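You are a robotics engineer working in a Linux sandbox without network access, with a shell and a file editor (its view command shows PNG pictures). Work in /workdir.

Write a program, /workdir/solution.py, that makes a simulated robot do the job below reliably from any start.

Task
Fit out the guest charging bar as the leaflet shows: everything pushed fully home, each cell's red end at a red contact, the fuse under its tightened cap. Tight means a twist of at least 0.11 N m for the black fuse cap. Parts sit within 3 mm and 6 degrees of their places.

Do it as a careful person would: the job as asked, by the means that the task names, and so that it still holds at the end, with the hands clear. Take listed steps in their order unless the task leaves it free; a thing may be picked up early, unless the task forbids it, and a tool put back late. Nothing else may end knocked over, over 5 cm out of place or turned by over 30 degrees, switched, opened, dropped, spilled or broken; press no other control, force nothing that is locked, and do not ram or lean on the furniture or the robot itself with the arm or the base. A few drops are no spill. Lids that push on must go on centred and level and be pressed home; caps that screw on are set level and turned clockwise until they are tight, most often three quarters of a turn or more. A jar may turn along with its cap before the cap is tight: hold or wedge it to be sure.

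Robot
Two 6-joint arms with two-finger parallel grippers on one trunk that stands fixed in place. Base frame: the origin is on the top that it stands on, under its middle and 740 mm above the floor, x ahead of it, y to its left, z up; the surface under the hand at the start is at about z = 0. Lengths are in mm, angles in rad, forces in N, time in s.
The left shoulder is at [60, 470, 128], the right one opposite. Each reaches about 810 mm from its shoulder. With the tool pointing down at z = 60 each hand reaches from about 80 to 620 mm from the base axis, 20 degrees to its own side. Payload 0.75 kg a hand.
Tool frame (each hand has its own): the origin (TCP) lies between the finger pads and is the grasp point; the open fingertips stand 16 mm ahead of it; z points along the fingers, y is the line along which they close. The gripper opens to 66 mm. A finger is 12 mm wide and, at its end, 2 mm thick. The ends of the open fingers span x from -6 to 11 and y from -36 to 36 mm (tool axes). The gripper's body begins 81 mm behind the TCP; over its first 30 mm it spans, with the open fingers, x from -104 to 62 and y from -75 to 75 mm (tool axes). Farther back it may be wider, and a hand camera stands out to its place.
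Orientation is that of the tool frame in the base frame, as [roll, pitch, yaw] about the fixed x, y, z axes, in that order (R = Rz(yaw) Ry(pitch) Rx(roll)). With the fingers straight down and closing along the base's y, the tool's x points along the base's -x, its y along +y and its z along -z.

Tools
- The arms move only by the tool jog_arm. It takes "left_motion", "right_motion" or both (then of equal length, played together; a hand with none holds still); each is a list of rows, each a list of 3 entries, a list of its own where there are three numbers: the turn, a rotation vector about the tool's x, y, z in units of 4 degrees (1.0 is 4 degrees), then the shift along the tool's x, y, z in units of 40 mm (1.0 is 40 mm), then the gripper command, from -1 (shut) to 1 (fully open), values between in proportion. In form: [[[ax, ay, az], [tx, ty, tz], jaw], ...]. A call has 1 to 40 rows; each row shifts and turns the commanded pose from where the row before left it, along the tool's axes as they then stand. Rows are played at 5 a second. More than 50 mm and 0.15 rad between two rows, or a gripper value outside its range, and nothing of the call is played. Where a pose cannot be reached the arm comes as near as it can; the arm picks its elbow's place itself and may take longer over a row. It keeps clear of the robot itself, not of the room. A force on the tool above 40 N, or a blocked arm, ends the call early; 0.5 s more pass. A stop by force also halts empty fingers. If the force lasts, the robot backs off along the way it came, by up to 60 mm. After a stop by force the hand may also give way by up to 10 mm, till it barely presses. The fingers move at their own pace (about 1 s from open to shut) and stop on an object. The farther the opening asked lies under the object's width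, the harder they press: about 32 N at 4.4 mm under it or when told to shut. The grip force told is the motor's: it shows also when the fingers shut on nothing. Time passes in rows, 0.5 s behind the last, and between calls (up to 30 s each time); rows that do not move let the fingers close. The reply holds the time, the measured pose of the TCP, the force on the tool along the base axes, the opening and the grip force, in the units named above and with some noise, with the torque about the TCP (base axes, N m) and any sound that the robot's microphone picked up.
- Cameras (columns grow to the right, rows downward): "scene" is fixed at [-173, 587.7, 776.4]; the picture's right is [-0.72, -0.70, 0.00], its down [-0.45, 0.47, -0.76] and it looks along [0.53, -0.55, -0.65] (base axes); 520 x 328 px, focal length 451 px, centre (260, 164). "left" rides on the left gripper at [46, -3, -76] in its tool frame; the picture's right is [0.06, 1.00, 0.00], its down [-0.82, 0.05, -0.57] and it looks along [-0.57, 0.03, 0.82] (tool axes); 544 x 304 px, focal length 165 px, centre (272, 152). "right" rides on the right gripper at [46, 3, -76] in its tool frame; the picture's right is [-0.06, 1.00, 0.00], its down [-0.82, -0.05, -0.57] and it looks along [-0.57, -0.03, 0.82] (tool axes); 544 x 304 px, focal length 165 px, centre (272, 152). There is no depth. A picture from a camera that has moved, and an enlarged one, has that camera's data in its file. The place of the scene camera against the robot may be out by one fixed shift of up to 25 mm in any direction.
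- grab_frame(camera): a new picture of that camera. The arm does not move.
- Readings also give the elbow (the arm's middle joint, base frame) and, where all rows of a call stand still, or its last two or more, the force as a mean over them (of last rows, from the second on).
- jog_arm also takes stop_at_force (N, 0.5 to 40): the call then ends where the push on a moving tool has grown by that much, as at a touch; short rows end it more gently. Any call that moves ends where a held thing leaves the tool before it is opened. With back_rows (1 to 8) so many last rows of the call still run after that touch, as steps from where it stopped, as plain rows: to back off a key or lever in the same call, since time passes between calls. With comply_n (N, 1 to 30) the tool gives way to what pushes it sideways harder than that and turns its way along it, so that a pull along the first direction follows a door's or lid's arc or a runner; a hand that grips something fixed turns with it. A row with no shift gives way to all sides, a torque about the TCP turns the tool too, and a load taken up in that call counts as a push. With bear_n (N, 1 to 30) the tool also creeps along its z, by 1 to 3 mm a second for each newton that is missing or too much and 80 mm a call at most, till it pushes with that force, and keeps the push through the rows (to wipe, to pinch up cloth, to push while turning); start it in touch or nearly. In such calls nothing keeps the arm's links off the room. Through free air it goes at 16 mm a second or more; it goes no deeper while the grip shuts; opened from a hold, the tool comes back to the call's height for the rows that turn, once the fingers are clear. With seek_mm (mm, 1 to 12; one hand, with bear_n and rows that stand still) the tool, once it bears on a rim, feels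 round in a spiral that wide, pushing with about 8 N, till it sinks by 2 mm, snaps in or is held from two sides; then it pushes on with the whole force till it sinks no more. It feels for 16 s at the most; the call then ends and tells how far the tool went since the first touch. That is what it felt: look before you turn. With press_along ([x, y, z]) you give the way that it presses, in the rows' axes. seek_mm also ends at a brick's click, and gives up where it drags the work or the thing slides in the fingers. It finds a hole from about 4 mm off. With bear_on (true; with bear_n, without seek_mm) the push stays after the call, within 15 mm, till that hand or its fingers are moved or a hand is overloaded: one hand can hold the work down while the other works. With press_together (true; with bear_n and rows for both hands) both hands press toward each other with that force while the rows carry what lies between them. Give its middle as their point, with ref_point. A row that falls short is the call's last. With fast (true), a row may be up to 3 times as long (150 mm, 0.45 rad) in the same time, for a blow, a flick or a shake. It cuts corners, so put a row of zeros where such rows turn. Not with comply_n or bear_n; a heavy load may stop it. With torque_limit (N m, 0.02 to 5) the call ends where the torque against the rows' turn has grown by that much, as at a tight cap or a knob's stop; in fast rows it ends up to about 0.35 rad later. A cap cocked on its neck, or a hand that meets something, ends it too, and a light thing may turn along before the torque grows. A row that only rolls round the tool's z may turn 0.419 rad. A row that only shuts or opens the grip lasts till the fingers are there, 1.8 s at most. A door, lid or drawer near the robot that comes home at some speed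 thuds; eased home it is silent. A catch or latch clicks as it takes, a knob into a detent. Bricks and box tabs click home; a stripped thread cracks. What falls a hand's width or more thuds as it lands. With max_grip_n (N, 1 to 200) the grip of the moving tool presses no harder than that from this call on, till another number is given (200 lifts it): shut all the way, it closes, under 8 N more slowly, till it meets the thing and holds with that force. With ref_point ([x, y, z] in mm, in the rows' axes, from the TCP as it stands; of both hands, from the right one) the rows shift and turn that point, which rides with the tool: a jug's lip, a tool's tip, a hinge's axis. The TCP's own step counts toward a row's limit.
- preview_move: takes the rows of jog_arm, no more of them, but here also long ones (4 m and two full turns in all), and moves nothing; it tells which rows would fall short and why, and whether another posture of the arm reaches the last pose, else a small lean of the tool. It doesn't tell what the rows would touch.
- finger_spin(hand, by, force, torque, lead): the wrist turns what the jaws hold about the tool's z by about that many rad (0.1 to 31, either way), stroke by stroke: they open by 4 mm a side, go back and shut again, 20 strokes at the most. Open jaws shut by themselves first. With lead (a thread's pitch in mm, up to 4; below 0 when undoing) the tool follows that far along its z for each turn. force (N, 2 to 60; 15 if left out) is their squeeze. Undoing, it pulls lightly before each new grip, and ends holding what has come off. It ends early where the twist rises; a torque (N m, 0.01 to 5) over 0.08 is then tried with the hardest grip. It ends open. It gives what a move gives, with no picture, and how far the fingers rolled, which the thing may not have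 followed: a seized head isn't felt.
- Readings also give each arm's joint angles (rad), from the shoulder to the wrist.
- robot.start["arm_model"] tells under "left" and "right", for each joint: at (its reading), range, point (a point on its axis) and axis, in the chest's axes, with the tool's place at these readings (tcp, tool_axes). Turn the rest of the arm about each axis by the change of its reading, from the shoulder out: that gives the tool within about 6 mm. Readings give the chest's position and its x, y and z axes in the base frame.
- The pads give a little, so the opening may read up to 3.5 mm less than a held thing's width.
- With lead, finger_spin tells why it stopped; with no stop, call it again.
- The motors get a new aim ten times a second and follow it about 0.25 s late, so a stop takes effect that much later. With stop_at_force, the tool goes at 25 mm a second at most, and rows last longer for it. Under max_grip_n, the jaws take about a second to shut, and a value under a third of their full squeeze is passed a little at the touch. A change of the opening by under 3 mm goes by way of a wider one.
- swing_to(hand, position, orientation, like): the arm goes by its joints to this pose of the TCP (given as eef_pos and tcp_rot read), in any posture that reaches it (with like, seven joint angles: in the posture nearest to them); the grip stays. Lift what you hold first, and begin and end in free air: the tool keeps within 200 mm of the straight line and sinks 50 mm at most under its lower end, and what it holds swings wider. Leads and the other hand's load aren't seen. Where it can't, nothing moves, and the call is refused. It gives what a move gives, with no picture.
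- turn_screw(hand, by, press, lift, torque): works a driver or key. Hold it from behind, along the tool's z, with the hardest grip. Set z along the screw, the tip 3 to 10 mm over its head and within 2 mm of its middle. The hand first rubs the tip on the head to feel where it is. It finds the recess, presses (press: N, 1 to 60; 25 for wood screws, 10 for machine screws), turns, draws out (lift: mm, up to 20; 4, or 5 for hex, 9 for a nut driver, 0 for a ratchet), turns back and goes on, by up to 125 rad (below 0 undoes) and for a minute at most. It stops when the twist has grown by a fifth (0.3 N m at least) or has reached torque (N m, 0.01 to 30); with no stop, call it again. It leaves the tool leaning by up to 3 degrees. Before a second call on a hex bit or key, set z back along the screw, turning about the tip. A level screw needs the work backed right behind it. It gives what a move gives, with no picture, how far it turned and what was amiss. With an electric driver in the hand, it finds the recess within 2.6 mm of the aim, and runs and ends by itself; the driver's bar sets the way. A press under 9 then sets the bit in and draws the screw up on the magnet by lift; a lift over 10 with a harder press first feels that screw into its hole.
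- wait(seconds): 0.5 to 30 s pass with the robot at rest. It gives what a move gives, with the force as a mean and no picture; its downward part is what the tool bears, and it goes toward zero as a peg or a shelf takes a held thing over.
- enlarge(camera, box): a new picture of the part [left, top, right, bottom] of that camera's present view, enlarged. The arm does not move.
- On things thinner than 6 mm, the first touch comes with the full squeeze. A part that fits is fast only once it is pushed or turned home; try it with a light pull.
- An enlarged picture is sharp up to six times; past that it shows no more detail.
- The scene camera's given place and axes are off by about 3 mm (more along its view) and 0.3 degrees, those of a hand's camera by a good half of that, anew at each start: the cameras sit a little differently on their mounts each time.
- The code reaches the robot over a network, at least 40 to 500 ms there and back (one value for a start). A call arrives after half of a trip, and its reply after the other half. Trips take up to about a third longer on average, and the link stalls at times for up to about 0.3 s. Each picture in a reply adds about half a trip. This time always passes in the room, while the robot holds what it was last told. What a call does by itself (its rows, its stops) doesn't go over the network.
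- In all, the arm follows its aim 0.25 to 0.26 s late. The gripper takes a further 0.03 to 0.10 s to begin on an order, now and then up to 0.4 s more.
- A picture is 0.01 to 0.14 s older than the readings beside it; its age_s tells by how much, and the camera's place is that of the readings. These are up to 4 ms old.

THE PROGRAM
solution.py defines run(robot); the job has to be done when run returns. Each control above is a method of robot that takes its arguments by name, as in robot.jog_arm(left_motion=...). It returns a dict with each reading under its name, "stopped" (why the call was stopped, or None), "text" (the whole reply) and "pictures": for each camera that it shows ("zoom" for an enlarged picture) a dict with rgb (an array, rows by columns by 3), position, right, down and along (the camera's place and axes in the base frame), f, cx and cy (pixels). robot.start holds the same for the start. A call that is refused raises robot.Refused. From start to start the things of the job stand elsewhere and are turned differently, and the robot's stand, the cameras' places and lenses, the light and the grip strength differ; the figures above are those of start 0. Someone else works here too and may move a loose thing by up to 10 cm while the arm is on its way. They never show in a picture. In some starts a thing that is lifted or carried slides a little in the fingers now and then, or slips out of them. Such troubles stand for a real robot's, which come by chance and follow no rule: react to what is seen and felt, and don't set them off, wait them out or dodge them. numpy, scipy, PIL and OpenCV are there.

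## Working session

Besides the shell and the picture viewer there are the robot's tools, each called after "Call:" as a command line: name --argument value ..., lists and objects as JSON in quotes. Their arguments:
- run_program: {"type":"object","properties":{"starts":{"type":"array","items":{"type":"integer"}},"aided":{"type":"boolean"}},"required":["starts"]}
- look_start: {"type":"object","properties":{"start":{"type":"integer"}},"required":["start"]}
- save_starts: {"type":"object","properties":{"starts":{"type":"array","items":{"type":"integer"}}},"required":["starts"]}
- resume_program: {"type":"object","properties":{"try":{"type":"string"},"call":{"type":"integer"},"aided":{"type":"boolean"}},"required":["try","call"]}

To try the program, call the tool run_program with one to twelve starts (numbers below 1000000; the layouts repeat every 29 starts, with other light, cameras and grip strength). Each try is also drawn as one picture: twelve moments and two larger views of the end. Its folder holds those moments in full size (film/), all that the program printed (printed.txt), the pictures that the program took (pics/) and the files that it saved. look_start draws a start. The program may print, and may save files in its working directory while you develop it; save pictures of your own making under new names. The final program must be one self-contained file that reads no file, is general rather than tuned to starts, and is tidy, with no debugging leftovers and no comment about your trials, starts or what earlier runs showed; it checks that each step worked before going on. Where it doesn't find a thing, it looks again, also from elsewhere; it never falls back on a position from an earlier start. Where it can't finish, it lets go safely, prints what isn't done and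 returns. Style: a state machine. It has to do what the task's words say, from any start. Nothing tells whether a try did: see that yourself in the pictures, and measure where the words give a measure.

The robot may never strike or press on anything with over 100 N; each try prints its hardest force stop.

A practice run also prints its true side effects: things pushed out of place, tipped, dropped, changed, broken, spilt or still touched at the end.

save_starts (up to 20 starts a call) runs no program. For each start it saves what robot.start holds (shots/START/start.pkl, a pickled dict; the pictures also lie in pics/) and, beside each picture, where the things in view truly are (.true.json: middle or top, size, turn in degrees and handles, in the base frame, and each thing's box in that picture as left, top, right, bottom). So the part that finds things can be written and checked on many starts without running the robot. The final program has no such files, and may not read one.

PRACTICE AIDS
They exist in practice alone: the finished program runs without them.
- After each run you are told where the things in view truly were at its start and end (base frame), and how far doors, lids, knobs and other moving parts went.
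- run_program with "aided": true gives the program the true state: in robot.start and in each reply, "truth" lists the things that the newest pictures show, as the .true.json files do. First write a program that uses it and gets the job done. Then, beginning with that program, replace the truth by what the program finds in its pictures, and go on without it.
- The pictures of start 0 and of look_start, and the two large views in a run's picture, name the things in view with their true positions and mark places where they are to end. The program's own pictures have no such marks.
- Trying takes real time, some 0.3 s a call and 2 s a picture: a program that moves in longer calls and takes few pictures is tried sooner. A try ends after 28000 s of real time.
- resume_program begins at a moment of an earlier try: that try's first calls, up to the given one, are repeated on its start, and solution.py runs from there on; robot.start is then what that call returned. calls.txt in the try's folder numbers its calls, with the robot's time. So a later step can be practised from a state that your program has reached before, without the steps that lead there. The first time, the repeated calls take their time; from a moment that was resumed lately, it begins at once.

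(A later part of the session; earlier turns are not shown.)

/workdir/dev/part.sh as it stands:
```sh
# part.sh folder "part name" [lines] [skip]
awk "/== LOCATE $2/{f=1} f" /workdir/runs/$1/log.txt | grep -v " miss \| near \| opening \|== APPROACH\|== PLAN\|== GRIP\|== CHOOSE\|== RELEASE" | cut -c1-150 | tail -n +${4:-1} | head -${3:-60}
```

Call:
run_program --starts '[60,62,65,67,69,72,73,74,75,76,77,78]'

```text
start 60: the program ran to its end; ended at 1006 s after 509 calls; force stops 0; side effects: none; picture: runs/025_start60/film.png
truly, at the start (base frame, mm): ceramic fuse middle [378.0, -245.0, 20.0], turned 90.0 degrees; white usb charger middle [348.0, 150.0, 35.0], turned 90.0 degrees; black usb charger middle [404.0, 235.0, 13.0], turned -15.0 degrees; red travel adaptor middle [302.0, 14.0, 28.0], turned -123.0 degrees; silver battery charger middle [333.0, -309.0, 23.0], turned -87.0 degrees; green blanking plug middle [451.0, -334.0, 19.0], turned -118.0 degrees; yellow night light middle [465.0, 192.0, 30.0], turned -53.0 degrees; teal mini fan middle [416.0, 35.0, 55.0], turned 90.0 degrees; blue flat-pin charger middle [297.0, 83.0, 25.0], turned -90.0 degrees; purple cell middle [395.0, -226.0, 33.0], turned -76.0 degrees; purple cell middle [459.0, -185.0, 7.0], turned 89.0 degrees; black fuse cap middle [387.0, -334.0, 13.0], turned 165.0 degrees; plug block middle [378.0, -40.0, 18.0], turned -90.0 degrees; charging bar leaflet middle [566.0, -57.0, 133.0], turned -91.0 degrees; thumb screw middle [312.0, 313.0, 19.0], turned 90.0 degrees; thumb screw middle [268.0, 313.0, 19.0], turned 90.0 degrees
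truly, at the end (base frame, mm): ceramic fuse middle [230.0, -271.0, 45.0], turned -9.0 degrees; white usb charger middle [230.0, 144.0, 51.0], turned -90.0 degrees; black usb charger middle [230.0, 56.0, 51.0], turned 90.0 degrees; red travel adaptor middle [230.0, -32.0, 45.0], turned 90.0 degrees; silver battery charger middle [230.0, -120.0, 50.0], turned 90.0 degrees; green blanking plug middle [230.0, -208.0, 40.0], turned 90.0 degrees; yellow night light middle [230.0, 144.0, 101.0], turned -90.0 degrees; teal mini fan middle [230.0, 56.0, 111.0], turned 89.0 degrees; blue flat-pin charger middle [230.0, -32.0, 75.0], turned 89.0 degrees; purple cell middle [242.0, -120.0, 73.0], turned 91.0 degrees; purple cell middle [217.0, -120.0, 73.0], turned 90.0 degrees; black fuse cap middle [230.0, -272.0, 53.0], turned 87.0 degrees; blue disc middle [240.0, -470.0, 16.0], turned -70.0 degrees; battery case middle [245.0, 580.0, 11.0], turned -90.0 degrees; circuit board middle [266.0, 359.0, 24.0], turned -90.0 degrees; yellow fuse middle [316.0, 359.0, 23.0], turned -90.0 degrees
The bar is fitted out.

start 62: the program ran to its end; ended at 955 s after 479 calls; force stops 0; side effects: none; picture: runs/025_start62/film.png
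truly, at the start (base frame, mm): ceramic fuse middle [378.0, -245.0, 20.0], turned 90.0 degrees; white usb charger middle [332.0, 225.0, 13.0], turned -17.0 degrees; black usb charger middle [348.0, 75.0, 35.0], turned 90.0 degrees; red travel adaptor middle [348.0, 0.0, 29.0], turned 90.0 degrees; silver battery charger middle [348.0, -90.0, 34.0], turned 90.0 degrees; green blanking plug middle [426.0, -348.0, 19.0], turned -29.0 degrees; yellow night light middle [426.0, 196.0, 30.0], turned 32.0 degrees; teal mini fan middle [416.0, 35.0, 55.0], turned 90.0 degrees; blue flat-pin charger middle [297.0, 173.0, 29.0], turned 30.0 degrees; purple cell middle [390.0, -185.0, 35.0], turned -90.0 degrees; purple cell middle [428.0, -185.0, 35.0], turned 90.0 degrees; black fuse cap middle [313.0, -373.0, 13.0], turned 123.0 degrees; plug block middle [378.0, -40.0, 18.0], turned -90.0 degrees; thumb screw middle [312.0, 313.0, 19.0], turned 90.0 degrees; thumb screw middle [268.0, 313.0, 19.0], turned 90.0 degrees; charging bar leaflet middle [579.0, -60.0, 133.0], turned -90.0 degrees
truly, at the end (base frame, mm): ceramic fuse middle [230.0, -272.0, 45.0], turned 77.0 degrees; white usb charger middle [230.0, 144.0, 51.0], turned -90.0 degrees; black usb charger middle [230.0, 56.0, 51.0], turned 90.0 degrees; red travel adaptor middle [230.0, -32.0, 45.0], turned 90.0 degrees; silver battery charger middle [230.0, -120.0, 50.0], turned 90.0 degrees; green blanking plug middle [230.0, -208.0, 40.0], turned -90.0 degrees; yellow night light middle [230.0, 144.0, 101.0], turned 90.0 degrees; teal mini fan middle [230.0, 56.0, 111.0], turned 90.0 degrees; blue flat-pin charger middle [230.0, -31.0, 75.0], turned 91.0 degrees; purple cell middle [242.0, -120.0, 73.0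], turned 90.0 degrees; purple cell middle [217.0, -120.0, 73.0], turned 90.0 degrees; black fuse cap middle [230.0, -272.0, 53.0], turned 2.0 degrees; blue disc middle [240.0, -470.0, 16.0], turned -70.0 degrees; circuit board middle [266.0, 359.0, 24.0], turned -90.0 degrees; battery case middle [245.0, 580.0, 11.0], turned -90.0 degrees; yellow fuse middle [316.0, 359.0, 23.0], turned -90.0 degrees
The bar is fitted out.

start 65: the program ran to its end; ended at 1083 s after 551 calls; force stops 0; side effects: none; picture: runs/025_start65/film.png
truly, at the start (base frame, mm): white usb charger middle [398.0, 100.0, 35.0], turned 90.0 degrees; black usb charger middle [344.0, -210.0, 25.0], turned 90.0 degrees; red travel adaptor middle [350.0, -55.0, 25.0], turned -90.0 degrees; silver battery charger middle [379.0, -406.0, 29.0], turned -168.0 degrees; green blanking plug middle [468.0, -378.0, 19.0], turned 109.0 degrees; yellow night light middle [344.0, -143.0, 11.0], turned 171.0 degrees; teal mini fan middle [466.0, -15.0, 55.0], turned 90.0 degrees; blue flat-pin charger middle [466.0, -95.0, 31.0], turned 90.0 degrees; purple cell middle [457.0, -276.0, 31.0], turned -98.0 degrees; purple cell middle [477.0, -235.0, 35.0], turned 90.0 degrees; black fuse cap middle [570.0, -384.0, 13.0], turned 17.0 degrees; orange case lid middle [420.0, 530.0, 9.0], turned -90.0 degrees; battery case middle [295.0, 530.0, 11.0], turned -90.0 degrees; yellow fuse middle [366.0, 309.0, 23.0], turned -90.0 degrees; circuit board middle [316.0, 309.0, 24.0], turned -90.0 degrees; power bank leaflet middle [624.0, 530.0, 133.0], turned -90.0 degrees
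truly, at the end (base frame, mm): white usb charger middle [280.0, 94.0, 51.0], turned 90.0 degrees; black usb charger middle [280.0, 6.0, 51.0], turned 90.0 degrees; red travel adaptor middle [280.0, -82.0, 45.0], turned 90.0 degrees; silver battery charger middle [280.0, -170.0, 50.0], turned 90.0 degrees; green blanking plug middle [280.0, -258.0, 40.0], turned -90.0 degrees; yellow night light middle [281.0, 94.0, 101.0], turned -90.0 degrees; teal mini fan middle [280.0, 6.0, 111.0], turned 90.0 degrees; blue flat-pin charger middle [280.0, -82.0, 75.0], turned 90.0 degrees; purple cell middle [267.0, -170.0, 73.0], turned 90.0 degrees; purple cell middle [292.0, -170.0, 73.0], turned 90.0 degrees; black fuse cap middle [280.0, -322.0, 53.0], turned 90.0 degrees; blue disc middle [290.0, -520.0, 16.0], turned -70.0 degrees; battery case middle [295.0, 530.0, 11.0], turned -90.0 degrees; circuit board middle [316.0, 309.0, 24.0], turned -90.0 degrees; yellow disc middle [420.0, -520.0, 13.0], turned -70.0 degrees; orange case lid middle [420.0, 530.0, 9.0], turned -90.0 degrees
yellow night light, grip: the fingers did not close on it as planned
yellow night light, grip: the fingers did not close on it as planned
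yellow night light, grip: the fingers did not close on it as planned
yellow night light, grip: the fingers did not close on it as planned
yellow night light, grip: the fingers did not close on it as planned
The bar is fitted out.

start 67: the program ran to its end; ended at 1005 s after 520 calls; force stops 0; side effects: none; picture: runs/025_start67/film.png
truly, at the start (base frame, mm): ceramic fuse middle [378.0, -245.0, 20.0], turned 90.0 degrees; white usb charger middle [330.0, 232.0, 13.0], turned 101.0 degrees; black usb charger middle [465.0, 221.0, 13.0], turned -110.0 degrees; red travel adaptor middle [348.0, 0.0, 29.0], turned 90.0 degrees; silver battery charger middle [348.0, -90.0, 34.0], turned 90.0 degrees; green blanking plug middle [382.0, -344.0, 19.0], turned 19.0 degrees; yellow night light middle [296.0, -8.0, 26.0], turned -92.0 degrees; teal mini fan middle [416.0, 35.0, 55.0], turned 90.0 degrees; blue flat-pin charger middle [468.0, -49.0, 20.0], turned 179.0 degrees; purple cell middle [390.0, -185.0, 35.0], turned -90.0 degrees; purple cell middle [428.0, -185.0, 35.0], turned 90.0 degrees; black fuse cap middle [464.0, -396.0, 13.0], turned 8.0 degrees; plug block middle [378.0, -40.0, 18.0], turned -90.0 degrees; charging bar leaflet middle [581.0, -74.0, 133.0], turned -90.0 degrees; thumb screw middle [312.0, 313.0, 19.0], turned 90.0 degrees; thumb screw middle [268.0, 313.0, 19.0], turned 90.0 degrees
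truly, at the end (base frame, mm): ceramic fuse middle [230.0, -271.0, 45.0], turned -168.0 degrees; white usb charger middle [230.0, 144.0, 51.0], turned 90.0 degrees; black usb charger middle [230.0, 56.0, 51.0], turned 90.0 degrees; red travel adaptor middle [230.0, -32.0, 45.0], turned 90.0 degrees; silver battery charger middle [230.0, -120.0, 50.0], turned 90.0 degrees; green blanking plug middle [230.0, -208.0, 40.0], turned 90.0 degrees; yellow night light middle [230.0, 144.0, 101.0], turned -91.0 degrees; teal mini fan middle [230.0, 57.0, 111.0], turned 88.0 degrees; blue flat-pin charger middle [230.0, -32.0, 75.0], turned -91.0 degrees; purple cell middle [242.0, -120.0, 73.0], turned 90.0 degrees; purple cell middle [217.0, -120.0, 73.0], turned 90.0 degrees; black fuse cap middle [230.0, -272.0, 53.0], turned 117.0 degrees; blue disc middle [240.0, -470.0, 16.0], turned -70.0 degrees; circuit board middle [266.0, 359.0, 24.0], turned -90.0 degrees; battery case middle [245.0, 580.0, 11.0], turned -90.0 degrees; yellow fuse middle [316.0, 359.0, 23.0], turned -90.0 degrees
solution.py:1965: UserWarning: Gimbal lock detected. Setting third angle to zero since it is not possible to uniquely determine all angles.
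  state = getattr(self, state.name.lower())()
The bar is fitted out.

start 69: the program ran to its end; ended at 939 s after 448 calls; force stops 0; side effects: none; picture: runs/025_start69/film.png
truly, at the start (base frame, mm): ceramic fuse middle [378.0, -195.0, 20.0], turned 90.0 degrees; white usb charger middle [389.0, 292.0, 13.0], turned -87.0 degrees; black usb charger middle [348.0, 125.0, 35.0], turned 90.0 degrees; red travel adaptor middle [348.0, 50.0, 29.0], turned 90.0 degrees; silver battery charger middle [348.0, -40.0, 34.0], turned 90.0 degrees; green blanking plug middle [383.0, -316.0, 19.0], turned -55.0 degrees; yellow night light middle [297.0, 228.0, 30.0], turned 128.0 degrees; teal mini fan middle [416.0, 85.0, 55.0], turned 90.0 degrees; blue flat-pin charger middle [416.0, 5.0, 31.0], turned 90.0 degrees; purple cell middle [390.0, -135.0, 35.0], turned -90.0 degrees; purple cell middle [428.0, -135.0, 35.0], turned 90.0 degrees; black fuse cap middle [395.0, -248.0, 13.0], turned -5.0 degrees; plug block middle [378.0, 10.0, 18.0], turned -90.0 degrees; thumb screw middle [312.0, 363.0, 19.0], turned 90.0 degrees; thumb screw middle [268.0, 363.0, 19.0], turned 90.0 degrees; charging bar leaflet middle [563.0, 30.0, 133.0], turned -90.0 degrees
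truly, at the end (base frame, mm): ceramic fuse middle [230.0, -223.0, 45.0], turned 83.0 degrees; white usb charger middle [230.0, 194.0, 51.0], turned 90.0 degrees; black usb charger middle [230.0, 107.0, 51.0], turned -90.0 degrees; red travel adaptor middle [230.0, 18.0, 45.0], turned 90.0 degrees; silver battery charger middle [230.0, -70.0, 50.0], turned 90.0 degrees; green blanking plug middle [230.0, -158.0, 40.0], turned -90.0 degrees; yellow night light middle [230.0, 195.0, 101.0], turned 89.0 degrees; teal mini fan middle [230.0, 108.0, 111.0], turned 90.0 degrees; blue flat-pin charger middle [230.0, 19.0, 75.0], turned 90.0 degrees; purple cell middle [217.0, -70.0, 73.0], turned 90.0 degrees; purple cell middle [242.0, -70.0, 73.0], turned 90.0 degrees; black fuse cap middle [230.0, -222.0, 53.0], turned 45.0 degrees; circuit board middle [266.0, 409.0, 24.0], turned -90.0 degrees; blue disc middle [240.0, -420.0, 16.0], turned -70.0 degrees; yellow fuse middle [316.0, 409.0, 23.0], turned -90.0 degrees; thumb screw middle [268.0, 363.0, 19.0], turned 90.0 degrees
The bar is fitted out.

start 72: the program ran to its end; ended at 979 s after 451 calls; force stops 0; side effects: none; picture: runs/025_start72/film.png
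truly, at the start (base frame, mm): ceramic fuse middle [378.0, -245.0, 20.0], turned 90.0 degrees; white usb charger middle [295.0, 40.0, 28.0], turned 90.0 degrees; black usb charger middle [299.0, 114.0, 34.0], turned 44.0 degrees; red travel adaptor middle [348.0, 0.0, 29.0], turned 90.0 degrees; silver battery charger middle [348.0, -90.0, 34.0], turned 90.0 degrees; green blanking plug middle [442.0, -330.0, 19.0], turned 26.0 degrees; yellow night light middle [430.0, 218.0, 11.0], turned 21.0 degrees; teal mini fan middle [416.0, 35.0, 55.0], turned 90.0 degrees; blue flat-pin charger middle [373.0, 255.0, 23.0], turned 106.0 degrees; purple cell middle [389.0, -185.0, 35.0], turned -90.0 degrees; purple cell middle [427.0, -185.0, 35.0], turned 90.0 degrees; black fuse cap middle [334.0, -314.0, 13.0], turned -34.0 degrees; plug block middle [378.0, -40.0, 18.0], turned -90.0 degrees; charging bar leaflet middle [563.0, -54.0, 133.0], turned -89.0 degrees; thumb screw middle [312.0, 313.0, 19.0], turned 90.0 degrees; thumb screw middle [268.0, 313.0, 19.0], turned 90.0 degrees
truly, at the end (base frame, mm): ceramic fuse middle [230.0, -272.0, 45.0], turned 95.0 degrees; white usb charger middle [230.0, 144.0, 51.0], turned -90.0 degrees; black usb charger middle [230.0, 56.0, 51.0], turned 90.0 degrees; red travel adaptor middle [230.0, -32.0, 45.0], turned -90.0 degrees; silver battery charger middle [230.0, -120.0, 50.0], turned 90.0 degrees; green blanking plug middle [230.0, -208.0, 40.0], turned 90.0 degrees; yellow night light middle [231.0, 144.0, 101.0], turned -91.0 degrees; teal mini fan middle [229.0, 56.0, 111.0], turned 90.0 degrees; blue flat-pin charger middle [230.0, -32.0, 75.0], turned 90.0 degrees; purple cell middle [242.0, -120.0, 73.0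], turned 90.0 degrees; purple cell middle [217.0, -120.0, 73.0], turned 90.0 degrees; black fuse cap middle [230.0, -272.0, 53.0], turned -124.0 degrees; blue disc middle [240.0, -470.0, 16.0], turned -70.0 degrees; circuit board middle [266.0, 359.0, 24.0], turned -90.0 degrees; battery case middle [245.0, 580.0, 11.0], turned -90.0 degrees; yellow fuse middle [316.0, 359.0, 23.0], turned -90.0 degrees
The bar is fitted out.

start 73: the program ran to its end; ended at 869 s after 477 calls; force stops 0; side effects: none; picture: runs/025_start73/film.png
truly, at the start (base frame, mm): ceramic fuse middle [428.0, -195.0, 20.0], turned 90.0 degrees; white usb charger middle [347.0, 59.0, 32.0], turned -67.0 degrees; black usb charger middle [398.0, 125.0, 35.0], turned 90.0 degrees; red travel adaptor middle [480.0, 267.0, 24.0], turned -160.0 degrees; silver battery charger middle [398.0, -40.0, 34.0], turned 90.0 degrees; green blanking plug middle [345.0, -146.0, 21.0], turned -172.0 degrees; yellow night light middle [395.0, 271.0, 30.0], turned -105.0 degrees; teal mini fan middle [466.0, 85.0, 55.0], turned 90.0 degrees; blue flat-pin charger middle [466.0, 5.0, 31.0], turned 90.0 degrees; purple cell middle [440.0, -154.0, 35.0], turned 83.0 degrees; purple cell middle [477.0, -135.0, 35.0], turned 90.0 degrees; black fuse cap middle [353.0, -326.0, 13.0], turned 16.0 degrees; thumb screw middle [318.0, 363.0, 19.0], turned 90.0 degrees; thumb screw middle [362.0, 363.0, 19.0], turned 90.0 degrees; plug block middle [428.0, 10.0, 18.0], turned -90.0 degrees; small parts block middle [330.0, 395.0, 10.0], turned -90.0 degrees
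truly, at the end (base frame, mm): ceramic fuse middle [280.0, -222.0, 45.0], turned 84.0 degrees; white usb charger middle [280.0, 194.0, 51.0], turned 90.0 degrees; black usb charger middle [280.0, 106.0, 51.0], turned 90.0 degrees; red travel adaptor middle [280.0, 18.0, 45.0], turned -90.0 degrees; silver battery charger middle [280.0, -70.0, 50.0], turned 90.0 degrees; green blanking plug middle [280.0, -158.0, 40.0], turned 90.0 degrees; yellow night light middle [280.0, 194.0, 101.0], turned 90.0 degrees; teal mini fan middle [280.0, 107.0, 111.0], turned 89.0 degrees; blue flat-pin charger middle [280.0, 19.0, 75.0], turned 90.0 degrees; purple cell middle [267.0, -70.0, 73.0], turned 90.0 degrees; purple cell middle [292.0, -70.0, 73.0], turned 90.0 degrees; black fuse cap middle [280.0, -222.0, 53.0], turned 140.0 degrees; circuit board middle [316.0, 409.0, 24.0], turned -90.0 degrees; blue disc middle [290.0, -420.0, 16.0], turned -70.0 degrees; thumb screw middle [318.0, 363.0, 19.0], turned 90.0 degrees; yellow fuse middle [366.0, 409.0, 23.0], turned -90.0 degrees
The bar is fitted out.

start 74: the program ran to its end; ended at 1035 s after 512 calls; force stops 0; side effects: none; picture: runs/025_start74/film.png
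truly, at the start (base frame, mm): ceramic fuse middle [428.0, -195.0, 20.0], turned 90.0 degrees; white usb charger middle [398.0, 200.0, 35.0], turned 90.0 degrees; black usb charger middle [406.0, 296.0, 13.0], turned 156.0 degrees; red travel adaptor middle [398.0, 50.0, 29.0], turned 90.0 degrees; silver battery charger middle [398.0, -40.0, 34.0], turned 90.0 degrees; green blanking plug middle [500.0, -260.0, 19.0], turned -165.0 degrees; yellow night light middle [338.0, -62.0, 30.0], turned -169.0 degrees; teal mini fan middle [466.0, 85.0, 55.0], turned 90.0 degrees; blue flat-pin charger middle [518.0, 98.0, 21.0], turned -180.0 degrees; purple cell middle [439.0, -135.0, 35.0], turned -90.0 degrees; purple cell middle [477.0, -135.0, 35.0], turned 90.0 degrees; black fuse cap middle [287.0, -328.0, 13.0], turned 39.0 degrees; plug block middle [428.0, 10.0, 18.0], turned -90.0 degrees; charging bar leaflet middle [629.0, -10.0, 133.0], turned -90.0 degrees; yellow disc middle [420.0, -420.0, 13.0], turned -70.0 degrees; blue disc middle [290.0, -420.0, 16.0], turned -70.0 degrees
truly, at the end (base frame, mm): ceramic fuse middle [280.0, -222.0, 45.0], turned 79.0 degrees; white usb charger middle [280.0, 194.0, 51.0], turned -90.0 degrees; black usb charger middle [280.0, 106.0, 51.0], turned 90.0 degrees; red travel adaptor middle [280.0, 18.0, 45.0], turned -90.0 degrees; silver battery charger middle [280.0, -70.0, 50.0], turned 90.0 degrees; green blanking plug middle [280.0, -158.0, 40.0], turned -90.0 degrees; yellow night light middle [280.0, 194.0, 101.0], turned -91.0 degrees; teal mini fan middle [280.0, 106.0, 111.0], turned 90.0 degrees; blue flat-pin charger middle [280.0, 19.0, 75.0], turned 89.0 degrees; purple cell middle [267.0, -70.0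, 73.0], turned 90.0 degrees; purple cell middle [292.0, -70.0, 73.0], turned 90.0 degrees; black fuse cap middle [280.0, -222.0, 53.0], turned -39.0 degrees; circuit board middle [316.0, 409.0, 24.0], turned -90.0 degrees; blue disc middle [290.0, -420.0, 16.0], turned -70.0 degrees; thumb screw middle [318.0, 363.0, 19.0], turned 90.0 degrees; winder foot middle [300.0, -590.0, 58.0], turned -90.0 degrees
solution.py:1965: UserWarning: Gimbal lock detected. Setting third angle to zero since it is not possible to uniquely determine all angles.
  state = getattr(self, state.name.lower())()
The bar is fitted out.

start 75: the program ran to its end; ended at 1050 s after 558 calls; force stops 0; side effects: none; picture: runs/025_start75/film.png
truly, at the start (base frame, mm): ceramic fuse middle [428.0, -195.0, 20.0], turned 90.0 degrees; white usb charger middle [525.0, 231.0, 13.0], turned 16.0 degrees; black usb charger middle [347.0, 86.0, 34.0], turned 8.0 degrees; red travel adaptor middle [461.0, 278.0, 24.0], turned -11.0 degrees; silver battery charger middle [398.0, -40.0, 34.0], turned 90.0 degrees; green blanking plug middle [398.0, -130.0, 24.0], turned 90.0 degrees; yellow night light middle [522.0, 175.0, 24.0], turned 179.0 degrees; teal mini fan middle [466.0, 85.0, 55.0], turned 90.0 degrees; blue flat-pin charger middle [515.0, -43.0, 17.0], turned 90.0 degrees; purple cell middle [440.0, -135.0, 35.0], turned -90.0 degrees; purple cell middle [478.0, -135.0, 35.0], turned 90.0 degrees; black fuse cap middle [447.0, -273.0, 13.0], turned 39.0 degrees; plug block middle [428.0, 10.0, 18.0], turned -90.0 degrees; thumb screw middle [318.0, 363.0, 19.0], turned 90.0 degrees; thumb screw middle [362.0, 363.0, 19.0], turned 90.0 degrees; small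 parts block middle [330.0, 395.0, 10.0], turned -90.0 degrees
truly, at the end (base frame, mm): ceramic fuse middle [280.0, -222.0, 45.0], turned -144.0 degrees; white usb charger middle [280.0, 194.0, 51.0], turned -90.0 degrees; black usb charger middle [280.0, 106.0, 51.0], turned 90.0 degrees; red travel adaptor middle [280.0, 18.0, 45.0], turned -90.0 degrees; silver battery charger middle [280.0, -70.0, 50.0], turned 90.0 degrees; green blanking plug middle [280.0, -158.0, 40.0], turned -90.0 degrees; yellow night light middle [281.0, 193.0, 101.0], turned 89.0 degrees; teal mini fan middle [280.0, 106.0, 111.0], turned 89.0 degrees; blue flat-pin charger middle [280.0, 18.0, 75.0], turned 92.0 degrees; purple cell middle [292.0, -70.0, 73.0], turned 90.0 degrees; purple cell middle [267.0, -70.0, 73.0], turned 90.0 degrees; black fuse cap middle [280.0, -222.0, 53.0], turned -19.0 degrees; circuit board middle [316.0, 409.0, 24.0], turned -90.0 degrees; blue disc middle [290.0, -420.0, 16.0], turned -70.0 degrees; thumb screw middle [318.0, 363.0, 19.0], turned 90.0 degrees; yellow fuse middle [366.0, 409.0, 23.0], turned -90.0 degrees
white USB charger, grip: the fingers met something
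The bar is fitted out.

start 76: the program ran to its end; ended at 1100 s after 551 calls; force stops 0; side effects: none; picture: runs/025_start76/film.png
truly, at the start (base frame, mm): ceramic fuse middle [428.0, -295.0, 20.0], turned 90.0 degrees; white usb charger middle [431.0, 214.0, 13.0], turned -156.0 degrees; black usb charger middle [344.0, 136.0, 25.0], turned -90.0 degrees; red travel adaptor middle [351.0, 32.0, 27.0], turned -109.0 degrees; silver battery charger middle [398.0, -140.0, 34.0], turned 90.0 degrees; green blanking plug middle [436.0, -420.0, 19.0], turned -161.0 degrees; yellow night light middle [499.0, 185.0, 11.0], turned -174.0 degrees; teal mini fan middle [466.0, -15.0, 55.0], turned 90.0 degrees; blue flat-pin charger middle [347.0, -295.0, 25.0], turned -90.0 degrees; purple cell middle [439.0, -235.0, 35.0], turned -90.0 degrees; purple cell middle [477.0, -235.0, 35.0], turned 90.0 degrees; black fuse cap middle [376.0, -416.0, 13.0], turned -11.0 degrees; thumb screw middle [362.0, 263.0, 19.0], turned 90.0 degrees; thumb screw middle [318.0, 263.0, 19.0], turned 90.0 degrees; plug block middle [428.0, -90.0, 18.0], turned -90.0 degrees; charging bar leaflet middle [610.0, -129.0, 133.0], turned -90.0 degrees
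truly, at the end (base frame, mm): ceramic fuse middle [280.0, -322.0, 45.0], turned -79.0 degrees; white usb charger middle [280.0, 94.0, 51.0], turned 90.0 degrees; black usb charger middle [280.0, 6.0, 51.0], turned 90.0 degrees; red travel adaptor middle [280.0, -82.0, 45.0], turned 90.0 degrees; silver battery charger middle [280.0, -170.0, 50.0], turned 90.0 degrees; green blanking plug middle [280.0, -258.0, 40.0], turned -90.0 degrees; yellow night light middle [281.0, 94.0, 101.0], turned 90.0 degrees; teal mini fan middle [280.0, 5.0, 111.0], turned 91.0 degrees; blue flat-pin charger middle [280.0, -82.0, 75.0], turned 90.0 degrees; purple cell middle [267.0, -170.0, 73.0], turned 90.0 degrees; purple cell middle [292.0, -170.0, 73.0], turned 90.0 degrees; black fuse cap middle [280.0, -322.0, 53.0], turned -90.0 degrees; blue disc middle [290.0, -520.0, 16.0], turned -70.0 degrees; battery case middle [295.0, 530.0, 11.0], turned -90.0 degrees; circuit board middle [316.0, 309.0, 24.0], turned -90.0 degrees; yellow disc middle [420.0, -520.0, 13.0], turned -70.0 degrees
The bar is fitted out.

start 77: the program ran to its end; ended at 948 s after 468 calls; force stops 0; side effects: none; picture: runs/025_start77/film.png
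truly, at the start (base frame, mm): white usb charger middle [432.0, 250.0, 13.0], turned -177.0 degrees; black usb charger middle [549.0, 205.0, 13.0], turned 58.0 degrees; red travel adaptor middle [398.0, 0.0, 29.0], turned 90.0 degrees; silver battery charger middle [398.0, -90.0, 34.0], turned 90.0 degrees; green blanking plug middle [398.0, -180.0, 24.0], turned 90.0 degrees; yellow night light middle [339.0, 35.0, 30.0], turned 132.0 degrees; teal mini fan middle [466.0, 35.0, 55.0], turned 90.0 degrees; blue flat-pin charger middle [497.0, -351.0, 23.0], turned 100.0 degrees; purple cell middle [439.0, -185.0, 35.0], turned -90.0 degrees; purple cell middle [477.0, -185.0, 35.0], turned 90.0 degrees; black fuse cap middle [410.0, -375.0, 13.0], turned -75.0 degrees; plug block middle [428.0, -40.0, 18.0], turned -90.0 degrees; yellow disc middle [420.0, -470.0, 13.0], turned -70.0 degrees; blue disc middle [290.0, -470.0, 16.0], turned -70.0 degrees; thumb screw middle [318.0, 313.0, 19.0], turned 90.0 degrees; thumb screw middle [362.0, 313.0, 19.0], turned 90.0 degrees
truly, at the end (base frame, mm): white usb charger middle [280.0, 144.0, 51.0], turned 90.0 degrees; black usb charger middle [280.0, 56.0, 51.0], turned 90.0 degrees; red travel adaptor middle [280.0, -32.0, 45.0], turned 90.0 degrees; silver battery charger middle [280.0, -120.0, 50.0], turned 90.0 degrees; green blanking plug middle [280.0, -208.0, 40.0], turned 90.0 degrees; yellow night light middle [280.0, 144.0, 101.0], turned -90.0 degrees; teal mini fan middle [280.0, 56.0, 111.0], turned 91.0 degrees; blue flat-pin charger middle [280.0, -32.0, 75.0], turned 90.0 degrees; purple cell middle [267.0, -120.0, 73.0], turned 90.0 degrees; purple cell middle [292.0, -120.0, 73.0], turned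 90.0 degrees; black fuse cap middle [280.0, -272.0, 53.0], turned -57.0 degrees; blue disc middle [290.0, -470.0, 16.0], turned -70.0 degrees; battery case middle [295.0, 580.0, 11.0], turned -90.0 degrees; circuit board middle [316.0, 359.0, 24.0], turned -90.0 degrees; yellow fuse middle [366.0, 359.0, 23.0], turned -90.0 degrees; small parts block middle [330.0, 345.0, 10.0], turned -90.0 degrees
The bar is fitted out.

start 78: the program ran to its end; ended at 942 s after 514 calls; force stops 0; side effects: none; picture: runs/025_start78/film.png
truly, at the start (base frame, mm): white usb charger middle [456.0, 380.0, 13.0], turned 131.0 degrees; black usb charger middle [348.0, 289.0, 29.0], turned 90.0 degrees; red travel adaptor middle [398.0, 150.0, 29.0], turned 90.0 degrees; silver battery charger middle [398.0, 60.0, 34.0], turned 90.0 degrees; green blanking plug middle [353.0, -209.0, 19.0], turned 168.0 degrees; yellow night light middle [466.0, 265.0, 45.0], turned 90.0 degrees; teal mini fan middle [466.0, 185.0, 55.0], turned 90.0 degrees; blue flat-pin charger middle [466.0, 105.0, 31.0], turned 90.0 degrees; purple cell middle [439.0, -35.0, 35.0], turned -90.0 degrees; purple cell middle [477.0, -35.0, 35.0], turned 90.0 degrees; black fuse cap middle [443.0, -180.0, 13.0], turned 74.0 degrees; plug block middle [428.0, 110.0, 18.0], turned -90.0 degrees; blue disc middle [290.0, -320.0, 16.0], turned -70.0 degrees; yellow disc middle [420.0, -320.0, 13.0], turned -70.0 degrees; charging bar leaflet middle [616.0, 90.0, 133.0], turned -91.0 degrees; thumb screw middle [318.0, 463.0, 19.0], turned 90.0 degrees
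truly, at the end (base frame, mm): white usb charger middle [280.0, 294.0, 51.0], turned -90.0 degrees; black usb charger middle [280.0, 206.0, 51.0], turned 90.0 degrees; red travel adaptor middle [280.0, 118.0, 45.0], turned 90.0 degrees; silver battery charger middle [280.0, 30.0, 50.0], turned 90.0 degrees; green blanking plug middle [280.0, -58.0, 40.0], turned 90.0 degrees; yellow night light middle [280.0, 294.0, 101.0], turned 90.0 degrees; teal mini fan middle [280.0, 207.0, 111.0], turned 89.0 degrees; blue flat-pin charger middle [280.0, 119.0, 75.0], turned 90.0 degrees; purple cell middle [267.0, 29.0, 73.0], turned 90.0 degrees; purple cell middle [293.0, 30.0, 74.0], turned 90.0 degrees; black fuse cap middle [280.0, -122.0, 53.0], turned 25.0 degrees; thumb screw middle [318.0, 463.0, 19.0], turned 90.0 degrees; winder foot middle [300.0, -490.0, 58.0], turned -90.0 degrees; circuit board middle [316.0, 509.0, 24.0], turned -90.0 degrees; small parts block middle [330.0, 495.0, 10.0], turned -90.0 degrees; thumb screw middle [362.0, 463.0, 19.0], turned 90.0 degrees
The bar is fitted out.
```

```bash
cd /workdir/dev; ls; ls ../; wc -l src/*; bash part.sh 025_start65 yellow 80
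```

```text
__pycache__
build.py
cal.pkl
cal2.pkl
dv.py
ed.py
ex.py
lay.py
lint.py
models.py
part.sh
parts.pkl
rb0.py
rec.py
rect.py
resume.txt
show.py
sol.py
src
src_bak1
src_bak2
src_bak3
st_chk.py
st_fuse.py
st_ins.py
st_set.py
st_usb.py
summ.sh
t_bar.py
t_cal.py
t_cell.py
t_d2.py
t_d3.py
t_dims.py
t_f2.py
t_faces.py
t_find.py
t_fr2.py
t_fr3.py
t_fr4.py
t_fric.py
t_kin.py
t_lead.py
t_lead2.py
t_lead3.py
t_leaf.py
t_one.py
t_parts.py
t_plan.py
t_slid.py
t_tmp.py
tq.py
tr.py
why.py
dev
mont.py
pics
runs
shots
solution.py
start0
tab.py
tab.txt
   106 src/10_geom.py
    55 src/12_dev.py
   138 src/20_shape.py
   121 src/25_things.py
   236 src/30_vision.py
    81 src/32_search.py
   211 src/40_arm.py
    77 src/50_calib.py
   265 src/60_scene.py
   199 src/65_find.py
   229 src/70_plan.py
   195 src/75_rig.py
   471 src/80_job.py
  2384 total
[416 818s] == LOCATE yellow night light cpu 103
[420 824s] located [ 351.4 -122.5 6.6 74.3 0.4 -9.5] [0.67 0.67 0.66] 1.00 moved [ 0.9 0.8 -1.4 -0.3 1.4 -0.8]
[420 824s] leg right w 60 tilt -29.05 tool [ 351.2 -142.4 24. 177.5 -1.5 -179.6] goal [ 188.3 -160.1 5.4 75.4 0. -60. ] False
[429 843s] SETBACK the fingers did not close on it as planned
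[429 843s] == RECOVER yellow night light cpu 110
[430 845s] == LOCATE yellow night light cpu 110
[434 849s] located [ 351.5 -117.6 6.5 -74.7 0.8 171.4] [0.7 0.7 0.7] 1.00 moved [0. 5.3 0.7 1.3 0.9 0.6]
[434 849s] leg right w 59 tilt 48.01 tool [ 346.6 -135.7 24.8 175.8 15.4 -2.5] goal [190.7 -85.5 8.2 -80.7 15.6 76.7] False
[445 875s] SETBACK the fingers did not close on it as planned
[445 875s] == RECOVER yellow night light cpu 117
[446 877s] == LOCATE yellow night light cpu 117
[450 882s] located [ 353.6 -107.4 6.6 74.9 0.4 -8.8] [0.8 0.8 0.79] 1.00 moved [ 1. 8.5 0.1 0.3 0.8 -0.4]
[450 882s] leg right w 60 tilt 29.05 tool [ 348.1 -127.6 24. -176.9 1.4 1.1] goal [191. -80. 5.4 75.4 0. -90. ] False
[460 904s] SETBACK the fingers did not close on it as planned
[460 904s] == RECOVER yellow night light cpu 123
[461 906s] == LOCATE yellow night light cpu 123
[465 913s] located [ 354.8 -105.1 7.3 75.3 -0.4 -10.3] [0.72 0.72 0.72] 1.00 moved [ 1.1 2.6 0.5 0.9 -0.7 -1.7]
[465 913s] leg right w 60 tilt -29.05 tool [ 351.6 -124.9 24.4 176.6 -0.6 179.6] goal [188.3 -70.7 5.4 72.1 -1.6 -61.1] False
[476 936s] SETBACK the fingers did not close on it as planned
[476 936s] == RECOVER yellow night light cpu 130
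[477 938s] == LOCATE yellow night light cpu 130
[481 942s] located [ 353.9 -102.7 7. 75.3 -2.2 -9.2] [0.72 0.72 0.72] 1.00 moved [0.2 2. 0.9 0.7 0. 0.4]
[481 942s] leg right w 59 tilt 48.01 tool [ 348.4 -120.9 25. 176.3 13.9 -2.9] goal [191. -80.8 5.7 75.3 -2.2 -91.7] False
[492 967s] SETBACK the fingers did not close on it as planned
[492 967s] == RECOVER yellow night light cpu 137
[493 969s] == LOCATE yellow night light cpu 137
[497 976s] located [353.2 -90.5 6.4 75.3 0.7 -5.3] [0.67 0.67 0.67] 1.00 moved [-1. 9.3 -0.4 0.6 3.4 3.4]
[497 976s] leg right w 59 tilt -48.01 tool [ 354.6 -108.8 23.5 -174.6 -2.4 -175.5] goal [188.8 -70.1 8.2 81. -0.8 -60.7] False
[506 996s] == CARRY yellow night light cpu 143
[507 998s] == SET_DOWN yellow night light cpu 143
[509 1002s] slid [ 0.1 -0.2 -0.3 -1.4 2.2 0. ] 1.00
[509 1002s] in hand [ 0.1 -0.2 -0.5 -1.1 0. -0.2] 0.58 178.44
[513 1011s] == LOCATE yellow night light cpu 144
[517 1015s] located [190. -68.6 5.5 -75.5 -0.8 119.9] [0.73 0.73 0.73] 1.00 moved [ 0.5 0.7 -3.1 -1.5 5.7 0.6]
[517 1015s] leg right w 20 tilt 60.00 tool [ 176.4 -76.6 19.8 -179.2 -15.5 29.7] goal [282.5 95.1 80. 0. 0. -89.8] True
[528 1042s] == CARRY yellow night light cpu 147
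[531 1053s] slid [-2.4 -0.2 0.8 0.3 -2.7 -0.4] 1.31
[531 1053s] in hand [-2.4 -0.2 0.8 0.3 -2.7 -0.4] 0.63 114.15
[531 1053s] base [ 2.11 -1.07 -0.07] total [ 2.1 -1.1 -0.1 0.2 -0.1 -0.5] 0.87 135.93
[531 1053s] offset [-0.28 -0.36 40.31] [-1. -2.3 0.4]
[531 1053s] room 3.10 leeway 0.26 support 0.63
[531 1053s] == INSERT yellow night light cpu 148
[533 1056s] in hand [ 0.5 0. -0.6 0. 0.2 -0.1] 0.57 121.59
[533 1056s] base [ 0.42 0.07 -0.02] total [ 2.5 -1. -0.1 0.4 0.3 -0.4] 0.82 142.97
[533 1056s] offset [-2.42 0.71 17.81] [ 0.2 -0.3 0.2]
[537 1062s] peck [0. 0.] [-0.88 -0.11 10.17] [1.26 0.23 5.98] IN [0.1, 1.4, 7.7]
[538 1062s] in hand [-0.3 -0. 0.3 0.1 0.1 0.1] 0.63 103.69
[538 1062s] base [-0.01 0.3 0.03] total [ 2.5 -0.7 -0.1 0.2 -0. 0. ] 0.64 90.86
[538 1062s] offset [2.02 0.16 5.77] [ 0.4 0.1 -0.3]
[538 1062s] == PRESS yellow night light cpu 148
[539 1064s] HEARD snap
[539 1064s] press 8 [0.82 0.18 0.57] [ 0.3 -0.2 0.1] [0.1, -7.6, 8.2]
[540 1065s] press 13 [ 1.06 -0.02 0.29] [ 0.1 -0.7 0.4] [0.5, 17.4, 15.1]
[541 1066s] eased [0.96 0.06 0.3 ] [0.3, -15.9, -0.2]
[543 1070s] == CHECK yellow night light cpu 149
[544 1070s] base [ 1.71 -0.33 -0.69] total [ 1.7 -0.3 -0.7 0.1 -0.1 -0.1] 0.81 65.51
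[544 1070s] check yellow night light [ 0.4 -0. 0.8 0.1 1.9 1.7] 0.72 154.15 0.99 of 2.00
[544 1070s] == INSPECT yellow night light cpu 149
[546 1073s] base [ 0.61 -0.45 -0.15] total [ 0.6 -0.5 -0.2 0. -0.2 0. ] 0.90 1002.67
[546 1073s] check black USB charger [ 0.7 0.1 -0.8 -0.3 -0.8 -0. ] 0.91 124.38 1.00 of 2.00
[546 1073s] base [ 0.61 -0.45 -0.08] total [ 0.6 -0.5 -0.1 0. -0.2 0. ] 0.90 1002.67
[546 1073s] check white USB charger [ 0.3 0.1 -0.3 0.2 0.7 0.3] 0.60 123.72 1.00 of 2.00
[546 1073s] base [ 1.59 -0.59 -1.66] total [ 1.6 -0.6 -1.7 0. -0.1 0.2] 0.92 124.93
[546 1073s] check teal mini fan [ 0.5 -0.3 -0.4 -0. 0.2 0.5] 0.66 195.01 0.73 of 2.00
[546 1073s] base [ 0.93 -0.39 -0.45] total [ 0.9 -0.4 -0.4 0.1 0.1 0.2] 0.59 123.65
[546 1073s] check yellow night light [ 1.2 -0.3 0.7 0.3 3. 0.6] 0.72 113.23 1.00 of 2.00
[548 1076s] base [ 0.42 -0.38 -0.39] total [ 0.4 -0.4 -0.4 -0. -0.4 -0. ] 0.85 971.44
[548 1076s] check silver battery charger [ 0. -0.2 0.1 -0.4 0.2 -0.1] 0.60 382.94 0.67 of 2.00
[548 1076s] base [ 0.29 -0.41 -0.32] total [ 0.3 -0.4 -0.3 -0.3 -0.2 -0.1] 0.59 378.27
[548 1076s] check purple cell [-0.3 -0.1 0.4 0. -0. -0.8] 0.63 116.40 0.86 of 2.00
[548 1076s] base [ 0.29 -0.38 -0.38] total [ 0.3 -0.4 -0.4 -0.3 -0.2 -0.1] 0.59 378.26
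[548 1076s] check purple cell [-0.4 0.1 1. 0.1 -0. -0.2] 0.65 117.25 0.72 of 2.00
[548 1076s] base [ 0.49 -0.38 -0.41] total [ 0.5 -0.4 -0.4 -0. -0.4 -0. ] 0.85 971.42
[548 1076s] check red travel adaptor [ 0.9 0.4 -1.6 1. 1.9 0.3] 0.79 100.00 0.93 of 2.00
[548 1076s] base [ 1.74 -0.33 -2.38] total [ 1.7 -0.3 -2.4 0. 0. 0.1] 0.70 103.37
[548 1076s] check blue flat-pin charger [-1.1 -0.3 1.3 0.5 0.5 0.4] 0.78 187.25 0.87 of 2.00
[550 1080s] base [-0.16 -0.73 0.75] total [-0.2 -0.7 0.7 -0.3 -0.1 -0.1] 0.86 632.00
[550 1080s] check fuse cap [-0.4 0.4 0.4 0.1 -1.6 0. ] 0.58 136.40 1.00 of 2.00
[550 1080s] base [-0.03 -0.73 0.42] total [-0. -0.7 0.4 -0.3 -0.1 -0.1] 0.86 632.00
[550 1080s] check green blanking plug [ 0.8 0.1 -1.8 0.7 1.7 0.1] 0.76 162.49 1.00 of 2.00
```

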